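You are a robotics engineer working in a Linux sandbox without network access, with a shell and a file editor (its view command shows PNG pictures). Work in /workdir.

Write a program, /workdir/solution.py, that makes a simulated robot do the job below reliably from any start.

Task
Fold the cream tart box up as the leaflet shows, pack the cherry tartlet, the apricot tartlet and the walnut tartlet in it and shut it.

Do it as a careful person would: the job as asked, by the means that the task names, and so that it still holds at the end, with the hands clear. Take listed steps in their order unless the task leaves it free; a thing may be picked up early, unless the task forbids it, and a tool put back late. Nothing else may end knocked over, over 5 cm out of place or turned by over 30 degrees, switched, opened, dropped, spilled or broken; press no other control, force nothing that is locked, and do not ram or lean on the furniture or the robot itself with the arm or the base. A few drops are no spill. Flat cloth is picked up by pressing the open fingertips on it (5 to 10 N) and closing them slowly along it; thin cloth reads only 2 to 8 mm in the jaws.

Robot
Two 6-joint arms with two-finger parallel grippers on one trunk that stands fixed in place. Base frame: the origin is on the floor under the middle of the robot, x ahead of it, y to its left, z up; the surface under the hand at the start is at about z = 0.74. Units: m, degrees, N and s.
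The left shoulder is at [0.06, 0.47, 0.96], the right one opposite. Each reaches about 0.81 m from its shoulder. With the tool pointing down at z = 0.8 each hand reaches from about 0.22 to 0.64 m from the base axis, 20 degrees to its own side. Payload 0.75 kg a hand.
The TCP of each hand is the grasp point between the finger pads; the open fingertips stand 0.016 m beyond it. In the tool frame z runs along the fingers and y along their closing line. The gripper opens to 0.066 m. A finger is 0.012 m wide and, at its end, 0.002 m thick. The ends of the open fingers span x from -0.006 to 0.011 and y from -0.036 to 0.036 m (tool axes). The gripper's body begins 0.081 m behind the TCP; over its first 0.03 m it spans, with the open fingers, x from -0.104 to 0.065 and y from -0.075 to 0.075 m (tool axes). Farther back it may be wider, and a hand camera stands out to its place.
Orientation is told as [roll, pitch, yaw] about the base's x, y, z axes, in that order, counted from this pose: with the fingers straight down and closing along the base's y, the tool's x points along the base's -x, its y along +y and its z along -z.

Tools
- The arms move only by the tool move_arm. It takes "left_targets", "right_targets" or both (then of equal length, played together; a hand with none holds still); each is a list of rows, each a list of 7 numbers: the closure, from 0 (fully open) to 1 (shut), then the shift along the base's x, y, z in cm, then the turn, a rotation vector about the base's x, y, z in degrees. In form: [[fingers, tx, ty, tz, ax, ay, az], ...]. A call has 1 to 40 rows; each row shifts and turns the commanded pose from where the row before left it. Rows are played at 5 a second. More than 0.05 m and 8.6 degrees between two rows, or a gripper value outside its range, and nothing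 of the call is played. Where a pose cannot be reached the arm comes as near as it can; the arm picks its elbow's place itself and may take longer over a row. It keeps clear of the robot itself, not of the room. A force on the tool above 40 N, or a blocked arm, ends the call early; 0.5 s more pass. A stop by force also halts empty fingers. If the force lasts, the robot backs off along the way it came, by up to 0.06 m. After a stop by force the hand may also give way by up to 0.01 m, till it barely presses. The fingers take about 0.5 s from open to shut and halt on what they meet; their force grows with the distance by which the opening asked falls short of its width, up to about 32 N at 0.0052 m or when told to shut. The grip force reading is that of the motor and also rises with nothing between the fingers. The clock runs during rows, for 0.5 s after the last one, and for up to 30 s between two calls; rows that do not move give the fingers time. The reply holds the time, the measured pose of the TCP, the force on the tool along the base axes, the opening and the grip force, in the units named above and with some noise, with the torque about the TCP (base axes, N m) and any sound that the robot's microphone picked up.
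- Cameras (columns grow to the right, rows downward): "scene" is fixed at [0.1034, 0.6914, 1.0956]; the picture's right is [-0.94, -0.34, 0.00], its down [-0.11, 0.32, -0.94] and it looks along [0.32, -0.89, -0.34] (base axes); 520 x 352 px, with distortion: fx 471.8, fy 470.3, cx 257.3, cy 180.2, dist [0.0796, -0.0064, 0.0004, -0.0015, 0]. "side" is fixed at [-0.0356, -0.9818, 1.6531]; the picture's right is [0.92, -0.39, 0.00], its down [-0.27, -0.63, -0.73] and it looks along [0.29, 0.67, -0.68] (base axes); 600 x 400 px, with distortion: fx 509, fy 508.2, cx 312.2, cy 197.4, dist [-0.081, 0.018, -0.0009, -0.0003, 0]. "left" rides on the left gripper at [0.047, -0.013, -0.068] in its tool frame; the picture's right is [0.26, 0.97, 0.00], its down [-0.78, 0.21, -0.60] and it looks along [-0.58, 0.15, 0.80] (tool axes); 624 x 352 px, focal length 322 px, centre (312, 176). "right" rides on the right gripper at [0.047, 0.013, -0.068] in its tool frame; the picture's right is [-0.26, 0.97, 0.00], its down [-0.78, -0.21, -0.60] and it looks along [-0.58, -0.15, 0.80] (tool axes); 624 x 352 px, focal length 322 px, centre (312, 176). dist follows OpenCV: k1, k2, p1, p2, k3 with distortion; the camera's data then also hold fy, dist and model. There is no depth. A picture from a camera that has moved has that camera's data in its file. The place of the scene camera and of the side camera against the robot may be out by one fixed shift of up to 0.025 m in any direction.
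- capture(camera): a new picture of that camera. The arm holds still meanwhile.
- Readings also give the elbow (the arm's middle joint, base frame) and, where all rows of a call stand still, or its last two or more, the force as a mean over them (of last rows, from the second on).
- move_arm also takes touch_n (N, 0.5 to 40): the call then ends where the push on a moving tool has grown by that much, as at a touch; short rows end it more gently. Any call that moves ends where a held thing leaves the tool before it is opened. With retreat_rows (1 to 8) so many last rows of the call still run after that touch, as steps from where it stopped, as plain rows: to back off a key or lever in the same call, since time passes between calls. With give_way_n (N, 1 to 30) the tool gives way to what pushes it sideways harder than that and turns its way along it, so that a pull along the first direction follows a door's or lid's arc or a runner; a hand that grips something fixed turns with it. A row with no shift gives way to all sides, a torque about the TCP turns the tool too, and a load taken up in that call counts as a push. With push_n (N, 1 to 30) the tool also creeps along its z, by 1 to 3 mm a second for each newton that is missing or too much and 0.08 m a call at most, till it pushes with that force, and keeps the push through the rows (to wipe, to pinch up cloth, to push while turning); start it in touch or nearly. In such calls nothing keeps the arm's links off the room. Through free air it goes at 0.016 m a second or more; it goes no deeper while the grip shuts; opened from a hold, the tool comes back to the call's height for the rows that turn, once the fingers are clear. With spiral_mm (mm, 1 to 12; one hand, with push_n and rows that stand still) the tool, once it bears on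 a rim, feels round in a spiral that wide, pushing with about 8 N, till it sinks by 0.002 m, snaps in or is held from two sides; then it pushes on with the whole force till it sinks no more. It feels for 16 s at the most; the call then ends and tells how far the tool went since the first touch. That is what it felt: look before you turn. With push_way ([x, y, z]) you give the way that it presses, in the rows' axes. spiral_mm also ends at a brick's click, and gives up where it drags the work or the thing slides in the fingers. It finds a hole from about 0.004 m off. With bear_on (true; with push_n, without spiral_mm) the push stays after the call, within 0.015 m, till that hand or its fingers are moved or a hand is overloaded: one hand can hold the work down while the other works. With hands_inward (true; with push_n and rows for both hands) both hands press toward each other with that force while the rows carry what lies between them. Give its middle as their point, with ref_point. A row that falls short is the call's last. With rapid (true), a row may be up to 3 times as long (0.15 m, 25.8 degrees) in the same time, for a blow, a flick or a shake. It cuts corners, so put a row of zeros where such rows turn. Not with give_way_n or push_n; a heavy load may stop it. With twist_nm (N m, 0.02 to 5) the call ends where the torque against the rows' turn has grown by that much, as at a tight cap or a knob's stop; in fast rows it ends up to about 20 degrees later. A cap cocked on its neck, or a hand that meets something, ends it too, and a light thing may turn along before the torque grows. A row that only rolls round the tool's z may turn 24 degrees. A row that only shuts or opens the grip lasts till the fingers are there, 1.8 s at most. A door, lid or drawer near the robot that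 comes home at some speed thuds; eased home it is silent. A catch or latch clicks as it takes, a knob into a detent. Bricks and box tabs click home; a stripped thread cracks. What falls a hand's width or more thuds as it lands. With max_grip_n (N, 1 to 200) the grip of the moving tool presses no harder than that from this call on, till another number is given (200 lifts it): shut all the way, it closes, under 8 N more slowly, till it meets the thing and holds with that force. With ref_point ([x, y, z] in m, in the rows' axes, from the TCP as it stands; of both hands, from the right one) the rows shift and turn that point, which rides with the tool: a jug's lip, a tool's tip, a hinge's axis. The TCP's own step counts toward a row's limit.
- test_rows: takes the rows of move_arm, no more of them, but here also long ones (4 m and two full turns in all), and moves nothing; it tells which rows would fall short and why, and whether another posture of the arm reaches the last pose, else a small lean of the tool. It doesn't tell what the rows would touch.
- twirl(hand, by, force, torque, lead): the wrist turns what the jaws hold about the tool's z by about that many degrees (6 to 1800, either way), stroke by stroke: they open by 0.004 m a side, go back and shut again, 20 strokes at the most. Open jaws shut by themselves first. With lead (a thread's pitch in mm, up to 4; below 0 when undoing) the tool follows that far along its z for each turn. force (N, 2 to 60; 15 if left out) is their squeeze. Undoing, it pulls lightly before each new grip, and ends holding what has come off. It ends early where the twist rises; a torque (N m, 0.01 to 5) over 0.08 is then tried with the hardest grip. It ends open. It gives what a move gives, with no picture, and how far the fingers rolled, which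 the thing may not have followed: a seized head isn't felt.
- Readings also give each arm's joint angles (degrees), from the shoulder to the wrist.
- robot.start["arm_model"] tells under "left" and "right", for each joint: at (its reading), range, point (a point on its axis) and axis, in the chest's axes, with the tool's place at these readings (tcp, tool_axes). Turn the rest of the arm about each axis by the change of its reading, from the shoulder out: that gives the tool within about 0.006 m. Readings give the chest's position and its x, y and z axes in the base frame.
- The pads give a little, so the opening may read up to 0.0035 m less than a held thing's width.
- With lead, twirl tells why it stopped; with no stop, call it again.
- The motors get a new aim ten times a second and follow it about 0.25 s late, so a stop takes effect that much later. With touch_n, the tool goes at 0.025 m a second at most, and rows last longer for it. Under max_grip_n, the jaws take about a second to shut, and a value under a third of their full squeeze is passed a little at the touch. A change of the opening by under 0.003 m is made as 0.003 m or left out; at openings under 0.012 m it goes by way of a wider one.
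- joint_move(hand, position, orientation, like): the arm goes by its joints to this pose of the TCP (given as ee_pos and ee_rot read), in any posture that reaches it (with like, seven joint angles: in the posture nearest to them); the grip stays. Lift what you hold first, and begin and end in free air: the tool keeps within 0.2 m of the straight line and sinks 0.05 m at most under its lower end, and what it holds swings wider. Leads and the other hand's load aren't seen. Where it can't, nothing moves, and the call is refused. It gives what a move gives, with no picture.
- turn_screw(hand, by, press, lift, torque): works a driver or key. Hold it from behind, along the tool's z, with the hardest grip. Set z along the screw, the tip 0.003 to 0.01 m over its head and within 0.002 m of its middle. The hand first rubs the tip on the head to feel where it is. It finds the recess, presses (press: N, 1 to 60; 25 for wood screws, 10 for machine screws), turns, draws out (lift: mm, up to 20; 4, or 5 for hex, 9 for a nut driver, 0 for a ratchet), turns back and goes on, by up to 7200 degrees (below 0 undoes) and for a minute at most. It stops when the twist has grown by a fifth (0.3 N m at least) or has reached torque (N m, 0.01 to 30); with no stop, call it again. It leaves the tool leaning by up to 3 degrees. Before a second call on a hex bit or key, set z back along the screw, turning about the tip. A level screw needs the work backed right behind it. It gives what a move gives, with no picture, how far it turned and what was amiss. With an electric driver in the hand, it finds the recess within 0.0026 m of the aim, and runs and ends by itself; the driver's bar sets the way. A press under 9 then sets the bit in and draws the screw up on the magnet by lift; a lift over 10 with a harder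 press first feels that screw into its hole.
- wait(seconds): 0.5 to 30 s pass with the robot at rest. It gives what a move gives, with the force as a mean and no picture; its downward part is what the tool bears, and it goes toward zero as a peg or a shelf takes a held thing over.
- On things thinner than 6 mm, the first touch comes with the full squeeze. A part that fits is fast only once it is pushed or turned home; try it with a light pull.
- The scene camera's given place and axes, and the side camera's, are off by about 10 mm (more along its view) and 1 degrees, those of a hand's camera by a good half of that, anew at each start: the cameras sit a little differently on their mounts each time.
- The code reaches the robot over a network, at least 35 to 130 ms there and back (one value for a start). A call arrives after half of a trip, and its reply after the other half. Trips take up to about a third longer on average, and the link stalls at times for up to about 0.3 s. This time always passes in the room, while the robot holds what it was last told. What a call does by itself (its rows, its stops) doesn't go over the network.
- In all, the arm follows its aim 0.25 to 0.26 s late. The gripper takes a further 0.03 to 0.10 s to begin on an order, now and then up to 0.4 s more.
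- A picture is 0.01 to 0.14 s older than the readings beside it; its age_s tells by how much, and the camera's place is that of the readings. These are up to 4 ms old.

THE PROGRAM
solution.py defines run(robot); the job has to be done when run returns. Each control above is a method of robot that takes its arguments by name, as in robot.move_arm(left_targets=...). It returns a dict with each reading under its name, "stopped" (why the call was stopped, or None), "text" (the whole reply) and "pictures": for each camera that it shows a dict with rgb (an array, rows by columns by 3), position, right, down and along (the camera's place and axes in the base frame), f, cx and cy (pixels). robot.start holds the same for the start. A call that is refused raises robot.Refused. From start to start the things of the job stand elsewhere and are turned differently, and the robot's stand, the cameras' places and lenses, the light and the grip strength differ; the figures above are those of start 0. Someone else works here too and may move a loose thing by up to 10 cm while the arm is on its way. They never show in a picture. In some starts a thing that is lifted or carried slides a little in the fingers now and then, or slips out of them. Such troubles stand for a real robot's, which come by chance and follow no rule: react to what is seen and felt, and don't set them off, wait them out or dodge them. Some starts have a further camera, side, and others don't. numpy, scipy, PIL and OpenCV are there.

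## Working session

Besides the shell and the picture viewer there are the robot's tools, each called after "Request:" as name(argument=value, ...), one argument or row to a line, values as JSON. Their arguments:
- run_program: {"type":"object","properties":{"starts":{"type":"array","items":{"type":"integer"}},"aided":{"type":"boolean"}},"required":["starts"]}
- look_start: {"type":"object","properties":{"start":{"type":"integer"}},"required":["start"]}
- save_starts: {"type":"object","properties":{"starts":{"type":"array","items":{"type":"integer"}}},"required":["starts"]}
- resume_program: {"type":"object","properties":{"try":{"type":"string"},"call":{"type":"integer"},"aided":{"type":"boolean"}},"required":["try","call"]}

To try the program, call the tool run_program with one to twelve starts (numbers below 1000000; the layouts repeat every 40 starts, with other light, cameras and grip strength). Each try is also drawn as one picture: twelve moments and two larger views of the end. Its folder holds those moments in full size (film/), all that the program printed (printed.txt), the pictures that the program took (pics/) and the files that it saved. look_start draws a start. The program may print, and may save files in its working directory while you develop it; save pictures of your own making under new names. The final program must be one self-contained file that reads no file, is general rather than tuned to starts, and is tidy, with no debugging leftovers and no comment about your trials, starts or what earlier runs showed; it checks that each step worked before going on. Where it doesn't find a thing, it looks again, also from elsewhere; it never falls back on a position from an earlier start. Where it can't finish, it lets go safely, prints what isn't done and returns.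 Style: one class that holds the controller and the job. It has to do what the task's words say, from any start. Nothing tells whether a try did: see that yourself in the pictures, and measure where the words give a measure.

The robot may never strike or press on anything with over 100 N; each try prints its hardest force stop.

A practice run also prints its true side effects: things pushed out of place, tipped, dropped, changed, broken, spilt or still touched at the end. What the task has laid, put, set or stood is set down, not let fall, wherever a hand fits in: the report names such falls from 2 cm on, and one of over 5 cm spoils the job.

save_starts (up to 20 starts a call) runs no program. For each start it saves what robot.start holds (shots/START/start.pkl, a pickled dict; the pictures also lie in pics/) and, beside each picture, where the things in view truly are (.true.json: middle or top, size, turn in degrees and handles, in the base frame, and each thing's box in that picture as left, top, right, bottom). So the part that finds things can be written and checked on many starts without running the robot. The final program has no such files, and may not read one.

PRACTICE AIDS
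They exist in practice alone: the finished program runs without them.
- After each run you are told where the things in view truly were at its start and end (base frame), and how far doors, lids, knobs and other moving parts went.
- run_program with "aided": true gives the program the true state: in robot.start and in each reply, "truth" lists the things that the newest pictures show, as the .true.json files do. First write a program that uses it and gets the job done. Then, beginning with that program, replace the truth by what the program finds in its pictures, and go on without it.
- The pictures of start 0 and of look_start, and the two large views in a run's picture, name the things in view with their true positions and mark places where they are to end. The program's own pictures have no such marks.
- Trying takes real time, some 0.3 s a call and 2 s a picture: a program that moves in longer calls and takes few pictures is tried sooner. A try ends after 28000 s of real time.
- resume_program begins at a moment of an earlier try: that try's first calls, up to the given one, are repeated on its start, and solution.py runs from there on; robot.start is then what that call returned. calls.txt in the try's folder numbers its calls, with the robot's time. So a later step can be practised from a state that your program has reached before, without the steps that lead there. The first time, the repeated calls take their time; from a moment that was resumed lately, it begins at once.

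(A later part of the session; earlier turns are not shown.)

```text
truly, at the start (base frame, m): cream tart box middle [0.354, -0.139, 0.741], turned -176.0 degrees; cherry tartlet middle [0.394, 0.14, 0.754], turned 43.0 degrees; cream tart box inside top [0.354, -0.141, 0.743], turned -176.0 degrees; apricot tartlet middle [0.341, 0.202, 0.754], turned 83.0 degrees; walnut tartlet middle [0.288, 0.265, 0.754], turned 123.0 degrees; cream tart box right front ear middle [0.224, -0.03, 0.741], turned to -0.0 degrees (shut 90.0, open 0.0); cream tart box front wall middle [0.346, -0.023, 0.741], turned to -0.0 degrees (shut 90.0, open 0.0); cream tart box right side middle [0.231, -0.147, 0.741], turned to 0.0 degrees (shut 90.0, open 0.0); cream tart box wall top middle [0.344, 0.005, 0.741], turned to -0.0 degrees (shut 90.0, open 0.0); cream tart box inner wall middle [0.343, 0.033, 0.741], turned to 0.0 degrees (shut 90.0, open 0.0); black baking tray middle [0.341, 0.202, 0.746], turned 43.0 degrees; cream tart box right back ear middle [0.239, -0.263, 0.741], turned to 0.0 degrees (shut 90.0, open 0.0); cream tart box left front ear middle [0.468, -0.014, 0.741], turned to -0.0 degrees (shut 90.0, open 0.0); cream tart box back wall middle [0.362, -0.256, 0.741], turned to -0.0 degrees (shut 90.0, open 0.0); cream tart box left side middle [0.476, -0.131, 0.741], turned to 0.0 degrees (shut 90.0, open 0.0); cream tart box left back ear middle [0.484, -0.247, 0.741], turned to 0.0 degrees (shut 90.0, open 0.0)
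truly, at the end (base frame, m): cream tart box middle [0.342, -0.062, 0.741], turned -180.0 degrees; cherry tartlet middle [0.336, -0.022, 0.752], turned 71.0 degrees; cream tart box inside top [0.342, -0.064, 0.743], turned -180.0 degrees; apricot tartlet middle [0.3, -0.083, 0.752], turned 105.0 degrees; walnut tartlet middle [0.377, -0.076, 0.752], turned 177.0 degrees; cream tart box back wall middle [0.343, -0.154, 0.767], turned to 88.9 degrees (shut 90.0, open 0.0); cream tart box right back ear middle [0.273, -0.15, 0.767], turned to 91.5 degrees (shut 90.0, open 0.0); black baking tray middle [0.341, 0.203, 0.746], turned 43.0 degrees; cream tart box left back ear middle [0.412, -0.149, 0.767], turned to 91.5 degrees (shut 90.0, open 0.0); cream tart box lid middle [0.342, -0.068, 0.788], turned to 93.3 degrees (shut 90.0, open 0.0); cream tart box right lid wing middle [0.248, -0.066, 0.769], turned to 87.9 degrees (shut 90.0, open 0.0); cream tart box right side middle [0.244, -0.063, 0.767], turned to 89.6 degrees (shut 90.0, open 0.0); cream tart box wall top middle [0.341, 0.026, 0.792], turned to 80.4 degrees (shut 90.0, open 0.0); cream tart box left lid wing middle [0.436, -0.065, 0.769], turned to 87.9 degrees (shut 90.0, open 0.0); cream tart box front wall middle [0.341, 0.03, 0.767], turned to 89.5 degrees (shut 90.0, open 0.0); cream tart box right front ear middle [0.273, 0.026, 0.767], turned to 89.6 degrees (shut 90.0, open 0.0)
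truly, parts that move: cream tart box right front ear turns from 90 (shut) to 0 (open) degrees: -0 at the start, -2.6 to 146.6 on the way, 89.6 at the end; cream tart box front wall turns from 90 (shut) to 0 (open) degrees: -0 at the start, -2.6 to 89.9 on the way, 89.5 at the end; cream tart box right side turns from 90 (shut) to 0 (open) degrees: 0 at the start, 0 to 135.1 on the way, 89.6 at the end; cream tart box wall top turns from 90 (shut) to 0 (open) degrees: -0 at the start, -0.1 to 97.3 on the way, 80.4 at the end; cream tart box inner wall turns from 90 (shut) to 0 (open) degrees: 0 at the start, 0 to 108.3 on the way, 98.7 at the end; cream tart box right back ear turns from 90 (shut) to 0 (open) degrees: 0 at the start, -1.2 to 147 on the way, 91.5 at the end; cream tart box left front ear turns from 90 (shut) to 0 (open) degrees: -0 at the start, -1.4 to 145.2 on the way, 89.6 at the end; cream tart box back wall turns from 90 (shut) to 0 (open) degrees: -0 at the start, -0.5 to 90.5 on the way, 88.9 at the end
The box is folded, packed and shut.

start 257: the program ran to its end; ended at 828 s after 343 calls; force stops 0; side effects: none; picture: runs/106_start257/film.png
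truly, at the start (base frame, m): cream tart box middle [0.416, -0.072, 0.741], turned 166.0 degrees; cherry tartlet middle [0.629, 0.183, 0.754], turned 55.0 degrees; cream tart box inside top [0.416, -0.073, 0.743], turned 166.0 degrees; apricot tartlet middle [0.564, 0.233, 0.754], turned 95.0 degrees; walnut tartlet middle [0.499, 0.283, 0.754], turned 135.0 degrees; cream tart box right side middle [0.297, -0.042, 0.741], turned to 0.0 degrees (shut 90.0, open 0.0); cream tart box right front ear middle [0.326, 0.072, 0.741], turned to -0.0 degrees (shut 90.0, open 0.0); cream tart box right back ear middle [0.269, -0.155, 0.741], turned to 0.0 degrees (shut 90.0, open 0.0); cream tart box inner wall middle [0.458, 0.096, 0.741], turned to 0.0 degrees (shut 90.0, open 0.0); cream tart box wall top middle [0.451, 0.069, 0.741], turned to -0.0 degrees (shut 90.0, open 0.0); cream tart box front wall middle [0.444, 0.042, 0.741], turned to -0.0 degrees (shut 90.0, open 0.0); black baking tray middle [0.564, 0.233, 0.746], turned 55.0 degrees; cream tart box back wall middle [0.388, -0.185, 0.741], turned to -0.0 degrees (shut 90.0, open 0.0); cream tart box right lid wing middle [0.251, -0.269, 0.741], turned to 0.0 degrees (shut 90.0, open 0.0); cream tart box lid middle [0.361, -0.293, 0.741], turned to 0.0 degrees (shut 90.0, open 0.0); cream tart box left side middle [0.535, -0.101, 0.741], turned to 0.0 degrees (shut 90.0, open 0.0)
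truly, at the end (base frame, m): cream tart box middle [0.339, -0.058, 0.741], turned -179.0 degrees; cherry tartlet middle [0.378, -0.075, 0.752], turned 23.0 degrees; cream tart box inside top [0.339, -0.06, 0.743], turned -179.0 degrees; apricot tartlet middle [0.335, -0.02, 0.752], turned 60.0 degrees; walnut tartlet middle [0.296, -0.078, 0.752], turned 94.0 degrees; cream tart box back wall middle [0.341, -0.151, 0.767], turned to 88.8 degrees (shut 90.0, open 0.0); cream tart box right back ear middle [0.271, -0.147, 0.767], turned to 91.3 degrees (shut 90.0, open 0.0); cream tart box left back ear middle [0.41, -0.145, 0.767], turned to 91.3 degrees (shut 90.0, open 0.0); cream tart box lid middle [0.339, -0.064, 0.788], turned to 93.4 degrees (shut 90.0, open 0.0); cream tart box right lid wing middle [0.245, -0.064, 0.769], turned to 87.9 degrees (shut 90.0, open 0.0); cream tart box right side middle [0.241, -0.06, 0.767], turned to 89.6 degrees (shut 90.0, open 0.0); cream tart box wall top middle [0.337, 0.03, 0.792], turned to 82.8 degrees (shut 90.0, open 0.0); cream tart box left lid wing middle [0.432, -0.06, 0.769], turned to 87.9 degrees (shut 90.0, open 0.0); cream tart box front wall middle [0.337, 0.033, 0.767], turned to 89.5 degrees (shut 90.0, open 0.0); cream tart box left side middle [0.436, -0.056, 0.767], turned to 89.6 degrees (shut 90.0, open 0.0); cream tart box right front ear middle [0.269, 0.029, 0.767], turned to 89.6 degrees (shut 90.0, open 0.0)
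truly, parts that move: cream tart box right side turns from 90 (shut) to 0 (open) degrees: 0 at the start, 0 to 135 on the way, 89.6 at the end; cream tart box right front ear turns from 90 (shut) to 0 (open) degrees: -0 at the start, -2.7 to 146.4 on the way, 89.6 at the end; cream tart box right back ear turns from 90 (shut) to 0 (open) degrees: 0 at the start, -1 to 146.3 on the way, 91.3 at the end; cream tart box inner wall turns from 90 (shut) to 0 (open) degrees: 0 at the start, 0 to 109.1 on the way, 96.3 at the end; cream tart box wall top turns from 90 (shut) to 0 (open) degrees: -0 at the start, -0.2 to 99.7 on the way, 82.8 at the end; cream tart box front wall turns from 90 (shut) to 0 (open) degrees: -0 at the start, -0.4 to 91 on the way, 89.5 at the end; cream tart box back wall turns from 90 (shut) to 0 (open) degrees: -0 at the start, -0.9 to 90.5 on the way, 88.8 at the end; cream tart box right lid wing turns from 90 (shut) to 0 (open) degrees: 0 at the start, 0 to 143.8 on the way, 87.9 at the end
The box is folded, packed and shut.

start 258: the program ran to its end; ended at 966 s after 415 calls; force stops 0; side effects: none; picture: runs/106_start258/film.png
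truly, at the start (base frame, m): cream tart box middle [0.344, -0.158, 0.741], turned 174.0 degrees; cherry tartlet middle [0.459, 0.255, 0.754], turned 164.0 degrees; cream tart box inside top [0.344, -0.159, 0.743], turned 174.0 degrees; apricot tartlet middle [0.433, 0.177, 0.754], turned -156.0 degrees; walnut tartlet middle [0.407, 0.099, 0.754], turned -116.0 degrees; cream tart box inner wall middle [0.362, 0.015, 0.741], turned to 0.0 degrees (shut 90.0, open 0.0); black baking tray middle [0.433, 0.177, 0.746], turned 164.0 degrees; cream tart box wall top middle [0.359, -0.013, 0.741], turned to -0.0 degrees (shut 90.0, open 0.0); cream tart box front wall middle [0.356, -0.041, 0.741], turned to -0.0 degrees (shut 90.0, open 0.0); cream tart box right side middle [0.222, -0.145, 0.741], turned to 0.0 degrees (shut 90.0, open 0.0); cream tart box left side middle [0.466, -0.17, 0.741], turned to 0.0 degrees (shut 90.0, open 0.0); cream tart box right front ear middle [0.234, -0.028, 0.741], turned to -0.0 degrees (shut 90.0, open 0.0); cream tart box back wall middle [0.332, -0.274, 0.741], turned to -0.0 degrees (shut 90.0, open 0.0); cream tart box left front ear middle [0.478, -0.053, 0.741], turned to -0.0 degrees (shut 90.0, open 0.0); cream tart box right back ear middle [0.21, -0.26, 0.741], turned to 0.0 degrees (shut 90.0, open 0.0); cream tart box left back ear middle [0.454, -0.286, 0.741], turned to 0.0 degrees (shut 90.0, open 0.0)
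truly, at the end (base frame, m): cream tart box middle [0.332, -0.063, 0.741], turned -176.0 degrees; cherry tartlet middle [0.291, -0.084, 0.752], turned -173.0 degrees; cream tart box inside top [0.332, -0.065, 0.743], turned -176.0 degrees; apricot tartlet middle [0.372, -0.075, 0.752], turned -127.0 degrees; walnut tartlet middle [0.324, -0.024, 0.752], turned -130.0 degrees; cream tart box right back ear middle [0.27, -0.156, 0.767], turned to 91.1 degrees (shut 90.0, open 0.0); cream tart box back wall middle [0.339, -0.155, 0.767], turned to 88.6 degrees (shut 90.0, open 0.0); cream tart box left back ear middle [0.409, -0.145, 0.767], turned to 91.0 degrees (shut 90.0, open 0.0); cream tart box lid middle [0.333, -0.07, 0.788], turned to 93.6 degrees (shut 90.0, open 0.0); black baking tray middle [0.433, 0.177, 0.746], turned 164.0 degrees; cream tart box right lid wing middle [0.239, -0.074, 0.769], turned to 87.9 degrees (shut 90.0, open 0.0); cream tart box right side middle [0.235, -0.071, 0.767], turned to 89.6 degrees (shut 90.0, open 0.0); cream tart box wall top middle [0.325, 0.025, 0.792], turned to 82.9 degrees (shut 90.0, open 0.0); cream tart box left lid wing middle [0.426, -0.06, 0.769], turned to 87.9 degrees (shut 90.0, open 0.0); cream tart box left side middle [0.43, -0.056, 0.767], turned to 89.6 degrees (shut 90.0, open 0.0); cream tart box front wall middle [0.325, 0.028, 0.767], turned to 89.5 degrees (shut 90.0, open 0.0)
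truly, parts that move: cream tart box inner wall turns from 90 (shut) to 0 (open) degrees: 0 at the start, 0 to 108.8 on the way, 96.3 at the end; cream tart box wall top turns from 90 (shut) to 0 (open) degrees: -0 at the start, -0.2 to 96.7 on the way, 82.9 at the end; cream tart box front wall turns from 90 (shut) to 0 (open) degrees: -0 at the start, -0.5 to 90.5 on the way, 89.5 at the end; cream tart box right side turns from 90 (shut) to 0 (open) degrees: 0 at the start, 0 to 135.2 on the way, 89.6 at the end; cream tart box left side turns from 90 (shut) to 0 (open) degrees: 0 at the start, 0 to 135.4 on the way, 89.6 at the end; cream tart box right front ear turns from 90 (shut) to 0 (open) degrees: -0 at the start, -2.8 to 147.1 on the way, 89.6 at the end; cream tart box back wall turns from 90 (shut) to 0 (open) degrees: -0 at the start, -2.8 to 90.5 on the way, 88.6 at the end; cream tart box left front ear turns from 90 (shut) to 0 (open) degrees: -0 at the start, -1.4 to 146.7 on the way, 89.6 at the end
While trying to raise the far side: the ear slipped from the fingertips.
While trying to raise the far side: the ear slipped from the fingertips.
The box is folded, packed and shut.

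start 259: the program ran to its end; ended at 932 s after 380 calls; force stops 0; side effects: none; picture: runs/106_start259/film.png
truly, at the start (base frame, m): cream tart box middle [0.338, -0.055, 0.741], turned 163.0 degrees; cherry tartlet middle [0.49, 0.312, 0.754], turned 113.0 degrees; cream tart box inside top [0.337, -0.057, 0.743], turned 163.0 degrees; apricot tartlet middle [0.413, 0.284, 0.754], turned 153.0 degrees; walnut tartlet middle [0.336, 0.255, 0.754], turned -167.0 degrees; black baking tray middle [0.413, 0.284, 0.746], turned 113.0 degrees; cream tart box right side middle [0.22, -0.019, 0.741], turned to 0.0 degrees (shut 90.0, open 0.0); cream tart box right front ear middle [0.255, 0.093, 0.741], turned to -0.0 degrees (shut 90.0, open 0.0); cream tart box front wall middle [0.372, 0.057, 0.741], turned to -0.0 degrees (shut 90.0, open 0.0); cream tart box wall top middle [0.38, 0.084, 0.741], turned to -0.0 degrees (shut 90.0, open 0.0); cream tart box inner wall middle [0.388, 0.111, 0.741], turned to 0.0 degrees (shut 90.0, open 0.0); cream tart box right back ear middle [0.187, -0.13, 0.741], turned to 0.0 degrees (shut 90.0, open 0.0); cream tart box back wall middle [0.304, -0.167, 0.741], turned to -0.0 degrees (shut 90.0, open 0.0); cream tart box left side middle [0.455, -0.091, 0.741], turned to 0.0 degrees (shut 90.0, open 0.0); cream tart box left front ear middle [0.489, 0.022, 0.741], turned to -0.0 degrees (shut 90.0, open 0.0); cream tart box left back ear middle [0.421, -0.202, 0.741], turned to 0.0 degrees (shut 90.0, open 0.0)
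truly, at the end (base frame, m): cream tart box middle [0.34, -0.063, 0.741], turned 178.0 degrees; cherry tartlet middle [0.332, -0.023, 0.752], turned 146.0 degrees; cream tart box inside top [0.34, -0.064, 0.743], turned 178.0 degrees; apricot tartlet middle [0.296, -0.084, 0.752], turned 175.0 degrees; walnut tartlet middle [0.378, -0.083, 0.752], turned -137.0 degrees; cream tart box back wall middle [0.337, -0.155, 0.767], turned to 89.1 degrees (shut 90.0, open 0.0); black baking tray middle [0.413, 0.284, 0.746], turned 113.0 degrees; cream tart box left back ear middle [0.407, -0.152, 0.767], turned to 91.7 degrees (shut 90.0, open 0.0); cream tart box lid middle [0.34, -0.069, 0.788], turned to 93.1 degrees (shut 90.0, open 0.0); cream tart box right lid wing middle [0.246, -0.063, 0.769], turned to 87.9 degrees (shut 90.0, open 0.0); cream tart box right side middle [0.242, -0.06, 0.767], turned to 89.6 degrees (shut 90.0, open 0.0); cream tart box wall top middle [0.343, 0.026, 0.792], turned to 82.4 degrees (shut 90.0, open 0.0); cream tart box left lid wing middle [0.433, -0.069, 0.769], turned to 87.9 degrees (shut 90.0, open 0.0); cream tart box left side middle [0.437, -0.066, 0.767], turned to 89.6 degrees (shut 90.0, open 0.0); cream tart box front wall middle [0.343, 0.029, 0.767], turned to 89.5 degrees (shut 90.0, open 0.0); cream tart box right front ear middle [0.274, 0.028, 0.767], turned to 89.6 degrees (shut 90.0, open 0.0)
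truly, parts that move: cream tart box right side turns from 90 (shut) to 0 (open) degrees: 0 at the start, 0 to 135.7 on the way, 89.6 at the end; cream tart box right front ear turns from 90 (shut) to 0 (open) degrees: -0 at the start, -2.7 to 147.3 on the way, 89.6 at the end; cream tart box front wall turns from 90 (shut) to 0 (open) degrees: -0 at the start, -0.6 to 90.5 on the way, 89.5 at the end; cream tart box wall top turns from 90 (shut) to 0 (open) degrees: -0 at the start, -0.1 to 97.2 on the way, 82.4 at the end; cream tart box inner wall turns from 90 (shut) to 0 (open) degrees: 0 at the start, 0 to 109 on the way, 96.7 at the end; cream tart box right back ear turns from 90 (shut) to 0 (open) degrees: 0 at the start, -1.9 to 146.3 on the way, 91.7 at the end; cream tart box back wall turns from 90 (shut) to 0 (open) degrees: -0 at the start, -0.6 to 90.5 on the way, 89.1 at the end; cream tart box left side turns from 90 (shut) to 0 (open) degrees: 0 at the start, 0 to 135.4 on the way, 89.6 at the end
While trying to raise the near side: the ear slipped from the fingertips.
The box is folded, packed and shut.

start 260: the program ran to its end; ended at 905 s after 382 calls; force stops 0; side effects: none; picture: runs/106_start260/film.png
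truly, at the start (base frame, m): cream tart box middle [0.331, -0.157, 0.741], turned 168.0 degrees; cherry tartlet middle [0.291, 0.174, 0.754], turned -115.0 degrees; cream tart box inside top [0.331, -0.159, 0.743], turned 168.0 degrees; apricot tartlet middle [0.364, 0.136, 0.754], turned -75.0 degrees; walnut tartlet middle [0.437, 0.097, 0.754], turned -35.0 degrees; cream tart box front wall middle [0.356, -0.043, 0.741], turned to -0.0 degrees (shut 90.0, open 0.0); black baking tray middle [0.364, 0.136, 0.746], turned -115.0 degrees; cream tart box right side middle [0.211, -0.131, 0.741], turned to 0.0 degrees (shut 90.0, open 0.0); cream tart box wall top middle [0.362, -0.015, 0.741], turned to -0.0 degrees (shut 90.0, open 0.0); cream tart box left side middle [0.451, -0.183, 0.741], turned to 0.0 degrees (shut 90.0, open 0.0); cream tart box back wall middle [0.306, -0.271, 0.741], turned to -0.0 degrees (shut 90.0, open 0.0); cream tart box inner wall middle [0.368, 0.012, 0.741], turned to 0.0 degrees (shut 90.0, open 0.0); cream tart box right front ear middle [0.236, -0.016, 0.741], turned to -0.0 degrees (shut 90.0, open 0.0); cream tart box left front ear middle [0.476, -0.068, 0.741], turned to -0.0 degrees (shut 90.0, open 0.0); cream tart box right back ear middle [0.186, -0.245, 0.741], turned to 0.0 degrees (shut 90.0, open 0.0); cream tart box left back ear middle [0.426, -0.297, 0.741], turned to 0.0 degrees (shut 90.0, open 0.0)
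truly, at the end (base frame, m): cream tart box middle [0.347, -0.064, 0.741], turned -179.0 degrees; cherry tartlet middle [0.341, -0.028, 0.752], turned -71.0 degrees; cream tart box inside top [0.347, -0.066, 0.743], turned -179.0 degrees; apricot tartlet middle [0.382, -0.078, 0.752], turned -46.0 degrees; walnut tartlet middle [0.307, -0.084, 0.752], turned -55.0 degrees; cream tart box right back ear middle [0.279, -0.154, 0.767], turned to 89.4 degrees (shut 90.0, open 0.0); cream tart box back wall middle [0.349, -0.157, 0.767], turned to 87.6 degrees (shut 90.0, open 0.0); cream tart box left back ear middle [0.419, -0.151, 0.767], turned to 89.4 degrees (shut 90.0, open 0.0); cream tart box lid middle [0.347, -0.071, 0.788], turned to 94.6 degrees (shut 90.0, open 0.0); black baking tray middle [0.364, 0.136, 0.746], turned -115.0 degrees; cream tart box right lid wing middle [0.254, -0.071, 0.769], turned to 87.9 degrees (shut 90.0, open 0.0); cream tart box right side middle [0.249, -0.066, 0.767], turned to 89.6 degrees (shut 90.0, open 0.0); cream tart box wall top middle [0.345, 0.024, 0.792], turned to 84.0 degrees (shut 90.0, open 0.0); cream tart box left lid wing middle [0.441, -0.067, 0.769], turned to 87.9 degrees (shut 90.0, open 0.0); cream tart box left side middle [0.445, -0.062, 0.767], turned to 89.6 degrees (shut 90.0, open 0.0); cream tart box front wall middle [0.345, 0.028, 0.767], turned to 89.5 degrees (shut 90.0, open 0.0)
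truly, parts that move: cream tart box front wall turns from 90 (shut) to 0 (open) degrees: -0 at the start, -0.4 to 90.5 on the way, 89.5 at the end; cream tart box right side turns from 90 (shut) to 0 (open) degrees: 0 at the start, 0 to 135.5 on the way, 89.6 at the end; cream tart box wall top turns from 90 (shut) to 0 (open) degrees: -0 at the start, -0.1 to 103.4 on the way, 84 at the end; cream tart box left side turns from 90 (shut) to 0 (open) degrees: 0 at the start, 0 to 135.5 on the way, 89.6 at the end; cream tart box back wall turns from 90 (shut) to 0 (open) degrees: -0 at the start, -1.2 to 90.5 on the way, 87.6 at the end; cream tart box inner wall turns from 90 (shut) to 0 (open) degrees: 0 at the start, 0 to 108.9 on the way, 95.2 at the end; cream tart box right front ear turns from 90 (shut) to 0 (open) degrees: -0 at the start, -1.5 to 145.3 on the way, 89.6 at the end; cream tart box left front ear turns from 90 (shut) to 0 (open) degrees: -0 at the start, -1.5 to 147 on the way, 89.6 at the end
While trying to raise the far side: the far side is caught aslant in the jaws.
The box is folded, packed and shut.
```

View /workdir/runs/106_start250/film.png

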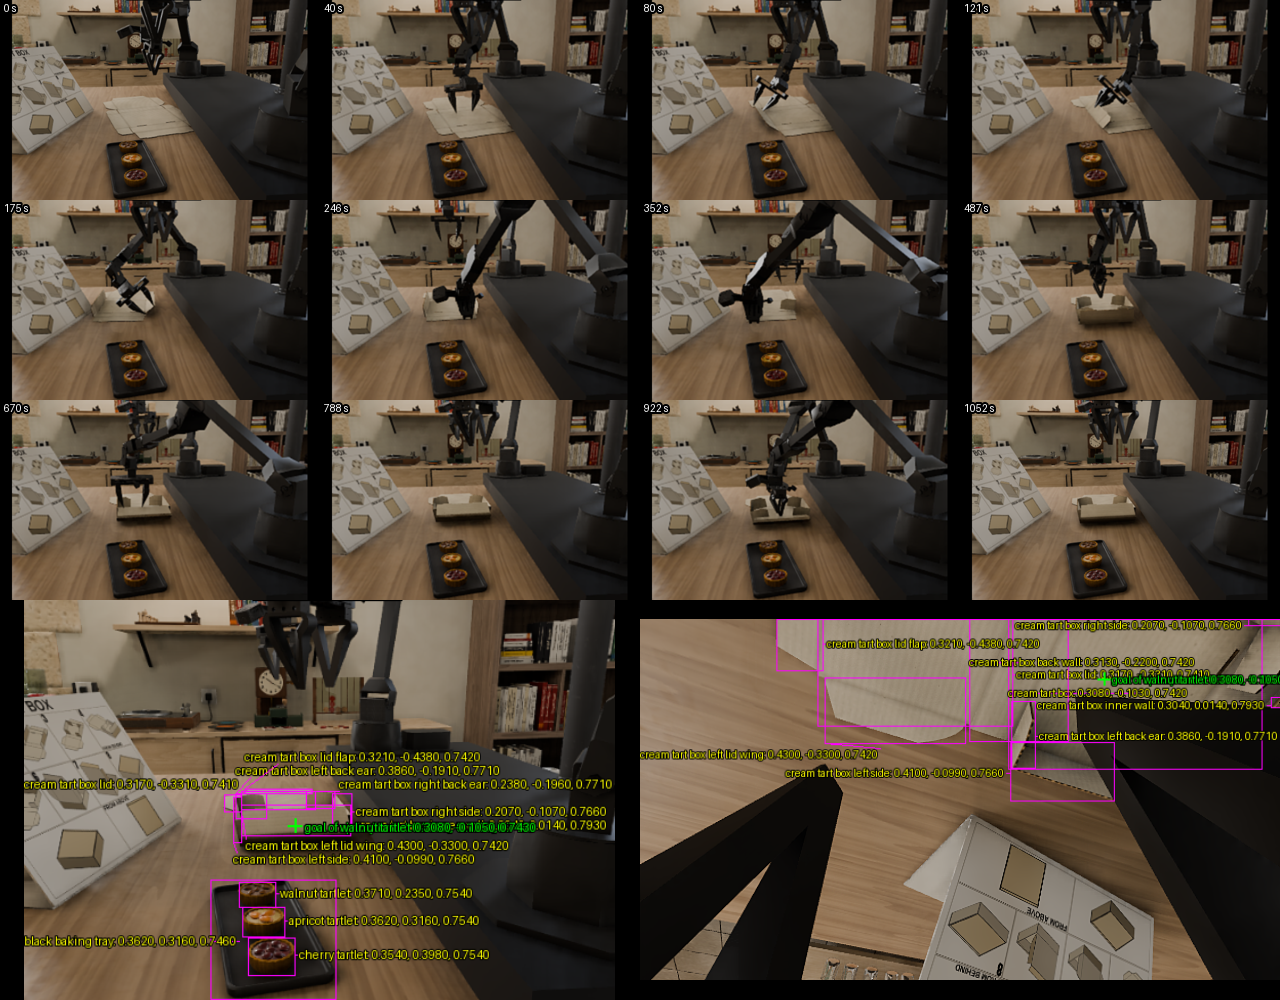

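```bash
cd /workdir; ls src dev; wc -l src/*; sed -n 1,140p solution.py
```

```text
dev:
an1.py
an10.py
an11.py
an12.py
an13.py
an14.py
an15.py
an16.py
an17.py
an2.py
an3.py
an4.py
an5.py
an6.py
an7.py
an8.py
an9.py
b2.py
b3.py
base0.py
build.py
calib.pkl
dry.py
e10.py
e11.py
e12.py
e13.py
e14.py
e15.py
e16.py
e17.py
e18.py
e19.py
e2.py
e20.py
e21.py
e22.py
e23.py
e24.py
e25.py
e26.py
e27.py
e28.py
e29.py
e3.py
e30.py
e31.py
e32.py
e33.py
e34.py
e35.py
e36.py
e37.py
e38.py
e39.py
e4.py
e40.py
e41.py
e42.py
e43.py
e44.py
e45.py
e46.py
e47.py
e48.py
e49.py
e5.py
e50.py
e51.py
e52.py
e53.py
e54.py
e55.py
e56.py
e6.py
e7.py
e8.py
e9.py
ed.py
f1.py
f2.py
f3.py
f4.py
f5.py
final.sh
fing.py
fing2.py
fing3.py
flat.py
flines.pkl
g1.py
g2.py
g3.py
g4.py
geo.py
h.py
h2.py
h3.py
keep.sh
l.sh
lay.json
lay.py
lay2.py
leaf.py
lib0.py
lib1.py
m.py
map.py
mont.py
o.sh
off.py
p1.py
p2.py
poses.json
refit.py
s.sh
show.py
snaps.py
summ.py
t1.py
tilt.py
truthgeo.py
v.py

src:
a_head.py
b_class.py
c_arm.py
d_box.py
e_eyes.py
f_moves.py
g_job.py
h_run.py
  203 src/a_head.py
   16 src/b_class.py
  188 src/c_arm.py
   89 src/d_box.py
  300 src/e_eyes.py
  223 src/f_moves.py
  605 src/g_job.py
    4 src/h_run.py
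 1628 total
"""Fold the cream tart box as its leaflet shows, pack the three tartlets in it and shut it.

The hand cameras keep one estimate up to date: where the box lies, how far each crease is bent, and how far
each arm's readings are out. Every fold is planned from that estimate, overbent because card springs back,
and looked at again before the next one begins.
"""
import re
from contextlib import suppress
from types import SimpleNamespace

import cv2
import numpy as np
from scipy.spatial.transform import Rotation

LEFT, RIGHT = HANDS = ('left', 'right')
X, Y, Z = np.eye(3)
MM = 0.001
TABLE = 0.740
CARD = 0.003
SET = 0.59                               # the share of a held bend that the card keeps
STARTED, EAR_IN = 12, 78                 # degrees at which a side can be gripped, and an ear is in
DOUBLED = 0.0095                         # the jaws shut to less than this on the rolled front wall
PINCH_AT = {'far': -114, 'near': 112}    # mm along a side where it is started off the table
BEND_AT = {'far': -50, 'near': 20}       # and where it is gripped to be bent
SPOTS = (36, -18, 3), (-44, -22, 3), (-4, 37, 3)    # for the tartlets, mm from the middle of the base
TRIES = 8

JOINTS = [0, 1, 3, 4, 5, 6]              # the third joint reading is a fixed dummy
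OPEN = 0.066
TIP = np.array([0.0045, 0.0, 0.016])     # midway between the fingertips, tool axes
HAND = 0.216                             # from the wrist to the fingertips
STRETCHED, REACH = 0.606, 0.58           # from the shoulder to the wrist: at most, and with ease
TRUNK = 0.205                            # the box's walls keep beyond this x
KEEP_OUT = (0.755, 0.785, 0.84), (0.28, 0.25, 0.215)    # and at these heights the TCP keeps beyond these x

# How far a joint trails its command: friction (rad), and the parts that grow with the
# gravity torque of one kilogram at the hand (rad per N m); then its stiffness (N m per rad).
FRICTION = np.radians([0.275, 0.06, 0.55, 0.14, 0.177, 0.366])
LOAD_FRICTION = np.radians([0, 0.149, 0, 0, 0, 0])
SAG = np.radians([0, 0.276, 0.139, 0.8, 0.175, 0])
STIFFNESS = np.array([65.0, 265.0, 227.0, 25.0, 45.0, 10.0])

# The estimate: the box's x, y and yaw; 14 crease angles; for each arm six joint errors, a shift of its base
# and one of its tool; and the shift and turn by which the camera is out in one picture alone.
BOX, CREASES, JITTER = slice(0, 3), slice(3, 17), slice(41, 47)
ARM = {LEFT: slice(17, 29), RIGHT: slice(29, 41)}
ARM_SPREAD = np.array([0.015, 0.008, 0.008, 0.05, 0.035, 0.04] + [0.004] * 3 + [0.001] * 3)
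ARM_DRIFT = np.array([0.0002] * 3 + [0.0008] * 3 + [0.0003] * 3 + [0.0] * 3)
JITTER_SPREAD = np.array([0.0006] * 3 + [0.003] * 3)
SURE = 2.9                               # a crease known less well than by so many degrees is searched for

CELL = 0.002                             # the table as a grid
GRID = np.dstack(np.meshgrid(np.arange(0.1, 0.8, CELL), np.arange(-0.7, 0.6, CELL), indexing='ij'))


def unit(vector):
    vector = np.asarray(vector, float)
    return vector / np.maximum(np.linalg.norm(vector, axis=-1, keepdims=True), 1e-12)


def polar(radius, degrees):
    return radius * np.array([np.cos(np.radians(degrees)), np.sin(np.radians(degrees))])


def from_vector(vector):
    return Rotation.from_rotvec(vector).as_matrix()


def to_vector(matrix):
    return Rotation.from_matrix(matrix).as_rotvec()


def turn(axis, degrees):
    return from_vector(np.radians(degrees) * unit(axis))


def tool_axes(roll_pitch_yaw):
    """The tool's axes (columns) for an orientation as the robot tells it."""
    return Rotation.from_euler('xyz', roll_pitch_yaw, degrees=True).as_matrix() @ np.diag([-1.0, 1.0, -1.0])


def hand_axes(back, facing):
    """Tool axes, given the way from the fingertips to the wrist and the side that the hand camera sees."""
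    z = -unit(back)
    x = -unit(facing - z * (z @ facing))
    return np.column_stack([x, np.cross(z, x), z])


def pose(tip, axes, gap=None, force=(0, 0, 0), rows=1):
    """A pose of the fingertips, with the opening to ask for, the force to exert and the fewest rows to take."""
    return SimpleNamespace(tip=np.array(tip, float), axes=axes, gap=gap, force=np.array(force, float), rows=rows)


def shifted(start, shift=0.0, rows=1, force=(0, 0, 0), gap=None):
    return pose(start.tip + shift, start.axes, start.gap if gap is None else gap, force, rows)


def lattice(*ranges):
    """All combinations of the values, one to a row."""
    return np.stack(np.meshgrid(*ranges, indexing='ij'), -1).reshape(-1, len(ranges))


def either_way(reach, step):
    return step * np.arange(-round(reach / step), round(reach / step) + 1)


def project(camera, points):
    local = (points - camera.place) @ camera.axes
    return camera.centre + camera.focal * local[..., :2] / np.maximum(local[..., 2:], 1e-3)


def sample(image, pixels):
    """The image's values at a table of pixels, with NaN outside it."""
    return cv2.remap(image, np.clip(pixels, -9, 9999).astype(np.float32), None, cv2.INTER_LINEAR, borderValue=np.nan)


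def make_panels():
    """The blank in mm: u points away from the robot, v toward the front wall.

    Each panel has its parent, a point of its crease, its way outward from there, and its convex outline."""
    def mirrored(*half):
        return [*half, *[(-u, v) for u, v in half[::-1]]]

    def sided(sign, *outline):
        return [(sign * u, v) for u, v in outline[::sign]]

    panels = {
        'base': (None, (0, 0), (0, 0), mirrored((97.5, -91.6), (97.5, 91.6))),
        'front wall': ('base', (0, 91.6), (0, 1), mirrored((97.7, 91.6), (97.7, 141.6))),
        'wall top': ('front wall', (0, 141.6), (0, 1), mirrored((94.2, 141.6), (94.0, 148.5))),
        'inner wall': ('wall top', (0, 148.5), (0, 1), mirrored((94.0, 148.5), (92.2, 194.9))),
        'back wall': ('base', (0, -91.6), (0, -1), mirrored((97.5, -141.6), (97.5, -91.6))),
        'lid': ('back wall', (0, -141.6), (0, -1), mirrored((93.3, -314), (93.3, -141.6))),
        'flap': ('lid', (0, -314), (0, -1), mirrored((77, -356.7), (88, -314)))}
    for side, sign in (('far', 1), ('near', -1)):
        panels[side + ' side'] = ('base', (sign * 97.5, 0), (sign, 0), sided(
            sign, (97.5, -88.4), (147.9, -88.4), (147.9, 88.4), (97.5, 88.4)))
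        panels[side + ' front ear'] = (side + ' side', (sign * 97.5, 88.2), (0, 1), sided(
            sign, (99.8, 88.2), (146, 88.2), (146, 128.5), (136, 147), (99.8, 147)))
        panels[side + ' back ear'] = (side + ' side', (sign * 97.5, -88.2), (0, -1), sided(
```

```bash
cd /workdir; sed -n 140,210p solution.py; cat src/b_class.py src/c_arm.py src/d_box.py
```

```text
        panels[side + ' back ear'] = (side + ' side', (sign * 97.5, -88.2), (0, -1), sided(
            sign, (100, -145.9), (135.5, -145.9), (146, -126.5), (146, -88.2), (100, -88.2)))
        panels[side + ' wing'] = ('lid', (sign * 93, -141.6), (sign, 0), sided(
            sign, (93, -307.8), (135, -291.5), (135, -193), (122.6, -170.6), (111.5, -157.5), (101, -149.7),
            (93, -148)))
    return {name: SimpleNamespace(parent=parent, crease=np.array([*crease, 1.5]) * MM, out=np.array([*out, 0.0]),
                                  outline=np.array(outline) * MM, number=number, index=2 + number)
            for number, (name, (parent, crease, out, outline)) in enumerate(panels.items())}


def make_slabs():
    """The blank as convex slabs (panels, tabs and slots) for casting rays, and points along the slabs' edges."""
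    shapes = [(panel.number, panel.outline, True) for panel in PANELS.values()]
    corners = np.array([(1, -1), (1, 1), (-1, 1), (-1, -1)])
    for sign in (1, -1):
        shapes.append((PANELS['inner wall'].number, ((sign * 54.5, 196.4) + corners * (17, 1.5)) * MM, True))
        shapes.append((PANELS['base'].number, ((sign * 53.2, 84.65) + corners * (17.7, 1.95)) * MM, False))
    planes, points = [], []
    for owner, outline, card in shapes:
        top = CARD if card else 1.02 * CARD
        sides = [(*Z, top, card), (*-Z, 0, card)]
        for start, end in zip(outline, np.roll(outline, -1, 0)):
            along, length = unit(end - start), np.linalg.norm(end - start)
            out = np.array([along[1], -along[0]])
            joined = any(cv2.pointPolygonTest(np.float32(other / MM), tuple((start + end) / 2 / MM + out), True) > 0
                         for _, other, _ in shapes)
            sides.append((*out, 0, out @ start, card and joined))
            count = int(length / 0.007)
            points += [(*(start + (k + 0.5) / count * (end - start)), z, *along, 0, owner, joined and card)
                       for k in range(count) for z in (0, top)]
        planes.append(sides + sides[:1] * (9 - len(sides)))
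    planes, points = np.array(planes), np.array(points)
    return (SimpleNamespace(owner=[shape[0] for shape in shapes], normal=planes[..., :3], offset=planes[..., 3],
                            card=planes[..., 4] > 0),
            SimpleNamespace(point=points[:, :3], along=points[:, 3:6], owner=points[:, 6].astype(int),
                            crease=points[:, 7] > 0))


def make_chains():
    """For each panel, the panels whose creases move it."""
    chains = np.eye(len(PANELS), dtype=bool)
    for panel in PANELS.values():
        if panel.parent:
            chains[panel.number] |= chains[PANELS[panel.parent].number]
    return chains


def make_finger_edges():
    """Points on the outline of the open fingers as their camera sees it, and the outline's way there (tool axes)."""
    points, ways = [], []
    for sign in (-1, 1):
        corners = np.array([(15.3, 48.7, -14), (9.1, 36, 16), (9.1, 33, 16), (-0.4, 33, 16.1), (-13.1, 36.5, -18.9)])
        corners = corners * (MM, sign * MM, MM)
        for start, count in ((0, 16), (2, 8), (3, 16)):
            way = corners[start + 1] - corners[start]
            points += [corners[start] + share * way for share in np.linspace(1 / count, 1 - 1 / count, count)]
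            ways += [sign * unit(way)] * count
    return SimpleNamespace(point=np.array(points), along=np.array(ways))


PANELS = make_panels()
SLABS, EDGES = make_slabs()
CHAINS = make_chains()
FINGER_EDGES = make_finger_edges()


class Packer:
    """Controller and job."""

    def __init__(self, robot):
        self.robot, self.last = robot, robot.start


class Packer:
    """Controller and job."""

    def __init__(self, robot):
        self.robot, self.last = robot, robot.start
        self.state, spread = np.zeros(JITTER.stop), np.zeros(JITTER.stop)
        spread[CREASES], spread[ARM[LEFT]], spread[ARM[RIGHT]] = 0.002, ARM_SPREAD, ARM_SPREAD
        self.doubt = np.diag(spread ** 2)
        self.arms, self.mounts, self.card_tint = {}, {}, {}
        self.view = self.clearance = self.table_edge = None
        self.heard, self.packed, self.worked = '', [], set()
        self.cramped = self.retrying = False
        for hand in HANDS:
            self.make_arm(hand)
    # ------------------------------------------------------------------ arms

    def make_arm(self, hand):
        model = self.robot.start['arm_model'][hand]
        chest = np.array(self.last['chest position'])
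        arm = SimpleNamespace(
            at=np.radians(model['at'])[JOINTS], limits=np.radians(model['range'])[JOINTS],
            points=np.array(model['point'])[JOINTS] + chest, axes=unit(np.array(model['axis'])[JOINTS]),
            tcp=np.array(model['tcp']) + chest, tool=from_vector(to_vector(np.array(model['tool_axes']).T)),
            closure=0.0, aim=None, going=np.zeros(6))
        arm.cross = np.cross(np.eye(3)[None], arm.axes[:, None])
        self.arms[hand] = arm
        self.anchor(hand)

    def forward(self, hand, q):
        """TCP, tool axes, Jacobian and joint places at these joint angles."""
        arm = self.arms[hand]
        angle = (q - arm.at)[:, None, None]
        steps = np.eye(3) + np.sin(angle) * arm.cross + (1 - np.cos(angle)) * arm.cross @ arm.cross
        rotation, shift = np.eye(3), np.zeros(3)
        places, axes = np.zeros((6, 3)), np.zeros((6, 3))
        for j in range(6):
            places[j], axes[j] = rotation @ arm.points[j] + shift, rotation @ arm.axes[j]
            rotation = rotation @ steps[j]
            shift = places[j] - rotation @ arm.points[j]
        tcp = rotation @ arm.tcp + shift
        return tcp, rotation @ arm.tool, np.vstack([np.cross(axes, tcp - places).T, axes.T]), places

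    def inverse(self, hand, tcp, axes, q):
        """Joint angles near q for a pose, or None."""
        limits = self.arms[hand].limits
        weight = np.array([1, 1, 1, 0.2, 0.2, 0.2])
        for _ in range(30):
            at, at_axes, jacobian, _ = self.forward(hand, q)
            error = np.r_[tcp - at, to_vector(axes @ at_axes.T)] * weight
            if np.linalg.norm(error) < 2e-5:
                return q
            jacobian = jacobian * weight[:, None]
            step = np.linalg.solve(jacobian.T @ jacobian + 1e-6 * np.eye(6), jacobian.T @ error)
            q = np.clip(q + step * min(1.0, 0.5 / np.abs(step).max()), limits[:, 0] + 0.05, limits[:, 1] - 0.05)
        return None

    def read_pose(self, hand):
        return np.array(self.last[hand + '_ee_pos']), tool_axes(self.last[hand + '_ee_rot'])

    def joints(self, hand):
        return np.radians(self.last[hand + '_joint angles'])[JOINTS]

    def gap(self, hand):
        return self.last[hand + '_finger_gap']

    def true_pose(self, hand, q=None, errors=None):
        """Where the fingertips truly are at these joint readings, and the tool's axes."""
        errors = self.state[ARM[hand]] if errors is None else errors
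        tcp, axes, _, _ = self.forward(hand, (self.joints(hand) if q is None else q) + errors[:6])
        return tcp + errors[6:9] + axes @ (errors[9:12] + TIP), axes

    def joints_for(self, hand, tip, axes, q):
        """The joint readings that truly put the fingertips at a pose, or None."""
        errors = self.state[ARM[hand]]
        q = self.inverse(hand, tip - errors[6:9] - axes @ (errors[9:12] + TIP), axes, q + errors[:6])
        return None if q is None else q - errors[:6]

    def lead(self, hand, q, going, force=None):
        """How far the joints must be commanded beyond q, going in these directions and exerting this force."""
        tcp, axes, jacobian, places = self.forward(hand, q)
        gravity = 9.81 * np.cross(jacobian[3:].T, tcp - 0.12 * axes[:, 2] - places)[:, 2]
        lead = SAG * gravity + (FRICTION + LOAD_FRICTION * np.abs(gravity)) * going
        if force is not None:
            lead = lead + jacobian.T @ np.r_[force, np.cross(axes @ TIP, force)] / STIFFNESS
        return lead

    def anchor(self, hand):
        """Take the commanded pose to be the one that holds the arm where it is."""
        arm, q = self.arms[hand], self.joints(hand)
        arm.command = self.forward(hand, q + self.lead(hand, q, 0))[:2]
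        arm.doubt = np.diag([0.004] * 3 + [0.006] * 3) ** 2

    def learn_command(self, hand, moved):
        """After a move through free air, the joints that moved tell where the command really lies."""
        arm, q = self.arms[hand], self.joints(hand)
        tcp, axes, jacobian, _ = self.forward(hand, q + self.lead(hand, q, arm.going))
        to_joints = np.linalg.pinv(jacobian, 1e-3)[moved]
        surprise = to_joints @ np.r_[tcp - arm.command[0], to_vector(axes @ arm.command[1].T)]
        arm.doubt = arm.doubt + np.diag([0.0005] * 3 + [0.0008] * 3) ** 2
        noise = to_joints @ np.diag([0.0006] * 3 + [0.002] * 3) ** 2 @ to_joints.T + 0.0012 ** 2 * np.eye(len(surprise))
        gain = arm.doubt @ to_joints.T @ np.linalg.inv(to_joints @ arm.doubt @ to_joints.T + noise)
        fix = gain @ surprise
        arm.doubt = arm.doubt - gain @ to_joints @ arm.doubt
        arm.command = arm.command[0] + fix[:3], from_vector(fix[3:]) @ arm.command[1]

    def call(self, name, **arguments):
        reply = getattr(self.robot, name)(**arguments)
        if 'clock' in reply:
            self.last = reply
        self.heard += reply.get('heard') or ''
        return reply

    def plan(self, hand, way, step):
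        """The commanded poses, row by row, for a way of poses, with the lead that the soft joints need."""
        arm = self.arms[hand]
        q = self.joints(hand)
        before = self.here(hand)
        closure, going = arm.closure, arm.going.copy()
        commands, travel, trailing = [], np.zeros(6), np.zeros(6)
        for goal in way:
            swing = to_vector(goal.axes @ before.axes.T)
            count = max(goal.rows, int(np.ceil(max(np.linalg.norm(goal.tip - before.tip) / step,
                                                   np.linalg.norm(swing) / min(4 * step, 0.11)))))
            closure = closure if goal.gap is None else float(np.clip(1 - goal.gap / OPEN, 0, 1))
            for share in np.arange(1, count + 1) / count:
                q_next = self.joints_for(hand, before.tip + share * (goal.tip - before.tip),
                                         from_vector(share * swing) @ before.axes, q)
                if q_next is None:
                    raise RuntimeError('the %s arm cannot reach there' % hand)
                change = q_next - q
                moving = np.abs(change) > np.radians(0.03)
                travel = np.where(moving & (change * going <= 0), -trailing, travel) + np.abs(change)
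                trailing = 0.5 * trailing + np.abs(change)
                going = np.where(moving, np.sign(change), going)
                q = q_next
                force = before.force + share * (goal.force - before.force)
                commands.append((*self.forward(hand, q + self.lead(hand, q, going, force))[:2], closure))
            before = goal
        return SimpleNamespace(commands=commands, going=going, aim=before, moved=travel > np.radians(0.5))

    def send(self, queue, options):
        """Play as much of a queue of commands (for each row, a command for each hand) as one call takes.

        Returns the reply and how many of the commands were played."""
        rows, done = {hand: [] for hand in queue[0]}, []
        for number, commands in enumerate(queue):
            steps = {hand: np.r_[100 * (tcp - self.arms[hand].command[0]),
                                 np.degrees(to_vector(axes @ self.arms[hand].command[1].T))]
                     for hand, (tcp, axes, _) in commands.items()}
            parts = 1 + int(max(max(np.linalg.norm(step[:3]) / 4.9, np.linalg.norm(step[3:]) / 8.5)
                                for step in steps.values()))
            if len(done) + parts > 40:
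                break
            done += [number] * parts
            for hand, (tcp, axes, closure) in commands.items():
                rows[hand] += [[closure, *(steps[hand] / parts).tolist()]] * parts
                self.arms[hand].command, self.arms[hand].closure = (tcp, axes), closure
        reply = self.call('move_arm', **{hand + '_targets': rows[hand] for hand in rows}, **options)
        row = re.search(r'row (\d+)', reply['stopped'] or '')
        return reply, done[min(int(row[1]), len(done)) - 1] if row else done[-1] + 1

    def move(self, ways, step=0.03, hold=0, free=False, **options):
        """Play a way for one hand or for both. `free`: it ends in free air."""
        plans = {hand: self.plan(hand, way, step) for hand, way in ways.items()}
        length = max(len(plan.commands) for plan in plans.values()) + hold
        queue = [{hand: plan.commands[min(row, len(plan.commands) - 1)] for hand, plan in plans.items()}
                 for row in range(length)]
        resting = [hand for hand in HANDS if hand not in plans]
        harmless = ['left the tool'] + ['(%s hand)' % hand for hand in resting]
        while queue:
            reply, played = self.send(queue, options)
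            queue, stop = queue[played:], reply['stopped']
            if stop:
                self.recover(resting)
            if 'out of reach' in reply['text'] or (stop and not any(words in stop for words in harmless)):
                for hand in plans:
                    self.arms[hand].aim = None
                    if not stop:
                        self.anchor(hand)
                raise RuntimeError(stop or 'an arm fell short')
        for hand, plan in plans.items():
            self.arms[hand].going, self.arms[hand].aim = plan.going, plan.aim
            if np.linalg.norm(self.true_pose(hand)[0] - plan.aim.tip) > 0.025:
                raise RuntimeError('the %s hand is held up' % hand)
            if free and plan.moved.any():
                self.learn_command(hand, plan.moved)

    def recover(self, resting):
        """A stop sets both hands' commands to where the hands are. Give the resting ones theirs back."""
        wanted = {hand: (*self.arms[hand].command, self.arms[hand].closure) for hand in resting}
        for hand in HANDS:
            self.anchor(hand)
        if wanted and self.send([wanted] * 2, {})[0]['stopped']:
            self.recover([])

    def settle(self, hand, within=0.0012):
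        """Trim the hand onto its aim, in free air."""
        aim = self.arms[hand].aim
        for _ in range(3):
            if aim is None or np.linalg.norm(self.true_pose(hand)[0] - aim.tip) < within:
                break
            self.move({hand: [pose(aim.tip, aim.axes, rows=1)]}, hold=1, free=True)

    # ------------------------------------------------------------------ the box's shape

    def frames(self, state=None):
        """For each panel, the rotation and the shift that carry it from the flat blank to where it is."""
        state = self.state if state is None else state
        axes = np.cross([panel.out for panel in PANELS.values()], Z)
        axes[0] = Z
        rotations = from_vector(axes * state[2:CREASES.stop, None])
        shifts = np.tile([*state[:2], TABLE], (len(PANELS), 1))
        for panel in list(PANELS.values())[1:]:
            parent, bend = PANELS[panel.parent].number, rotations[panel.number]
            shifts[panel.number] = shifts[parent] + rotations[parent] @ (panel.crease - bend @ panel.crease)
            rotations[panel.number] = rotations[parent] @ bend
        return rotations, shifts

    def angle(self, name):
        return np.degrees(self.state[PANELS[name].index])

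    def spread(self, name):
        return np.degrees(np.sqrt(self.doubt[PANELS[name].index, PANELS[name].index]))

    def expect(self, name, degrees, spread):
        """Take a crease to be bent about so far, till a picture tells better."""
        index = PANELS[name].index
        self.doubt[index], self.doubt[:, index] = 0, 0
        self.state[index], self.doubt[index, index] = np.radians(degrees), np.radians(spread) ** 2
        if spread > SURE:
            self.worked.add(name)

    def loose_panels(self):
        """The panels that can swing: those off the table that the rolled front wall has not locked."""
        raised = CHAINS[:, 1:] @ (np.abs(self.state[CREASES]) > np.radians(SURE))
        return [panel for name, panel in PANELS.items()
                if raised[panel.number] and not (self.is_locked() and re.search('side|front|top|inner', name))]

    def loosen(self):
        """Allow for a raised lid, and the creases that this step has worked on, being bent otherwise than meant."""
        if self.angle('back wall') > STARTED:
            self.worked |= {'back wall', 'lid'}
        for name in self.worked:
            self.expect(name, self.angle(name), max(self.spread(name), 0.25 * self.angle(name), 12))

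    def touched(self):
        """Allow for the box having slid a little."""
        self.doubt[BOX, BOX] += np.diag([0.008, 0.008, 0.05]) ** 2

    def box_axes(self):
        return from_vector(self.state[2] * Z)

    def box_point(self, u=0, v=0, z=0):
        """A point in mm from the middle of the box's base, with z from the table."""
        return np.r_[self.state[:2], TABLE] + self.box_axes() @ np.array([u, v, z]) * MM

    def box_points(self, frames=None):
        """Points along the edges of all panels."""
        rotations, shifts = (part[EDGES.owner] for part in frames or self.frames())
        return np.einsum('nij,nj->ni', rotations, EDGES.point) + shifts

    def crease(self, name, along=0.0, facing=Y):
        """A panel's crease, at so many mm along it from its point. `facing` (blank axes) tells which way is along."""
        panel = PANELS[name]
        rotation, shift = (part[PANELS[panel.parent].number] for part in self.frames())
        return SimpleNamespace(point=shift + rotation @ (panel.crease + facing * along * MM), along=rotation @ facing,
                               out=rotation @ panel.out, plane=rotation @ np.column_stack([panel.out, Z]))

    @staticmethod
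    def astride(crease, place, lean, width=0, finger=0, gap=None, force=(0, 0), rows=3):
        """A pose with the jaws across a crease, leaning inward by `lean`.

        `place` (mm outward and up from the crease) is that of the outer (1) or inner (-1) fingertip or of
        the point between them (0) when the jaws stand `width` apart."""
        tip = crease.point + crease.plane @ (place - finger * polar(width / 2, lean)) * MM
        axes = hand_axes(crease.plane @ polar(1, 90 + lean), crease.along)
        return pose(tip, axes, (width if gap is None else gap) * MM, crease.plane @ force, rows)

    @staticmethod
    def cast(frames, origin, rays):
        """How many ray lengths away each ray meets the box, and whether it meets a cream face there."""
        rotations, shifts = (part[SLABS.owner] for part in frames)
        normals = np.einsum('sij,skj->ski', rotations, SLABS.normal)
        room = SLABS.offset + np.einsum('ski,si->sk', normals, shifts - origin)
        slope = (rays @ normals.reshape(-1, 3).T).reshape(-1, *room.shape) + 1e-12
        reach = room / slope
        enter = np.where(slope < 0, reach, -np.inf)
        first = enter.max(2)
        first[(first < 0) | (first > np.where(slope > 0, reach, np.inf).min(2))] = np.inf
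        ray, slab = np.arange(len(rays)), first.argmin(1)
        return first[ray, slab], np.isfinite(first[ray, slab]) & SLABS.card[slab, enter[ray, slab].argmax(1)]
```

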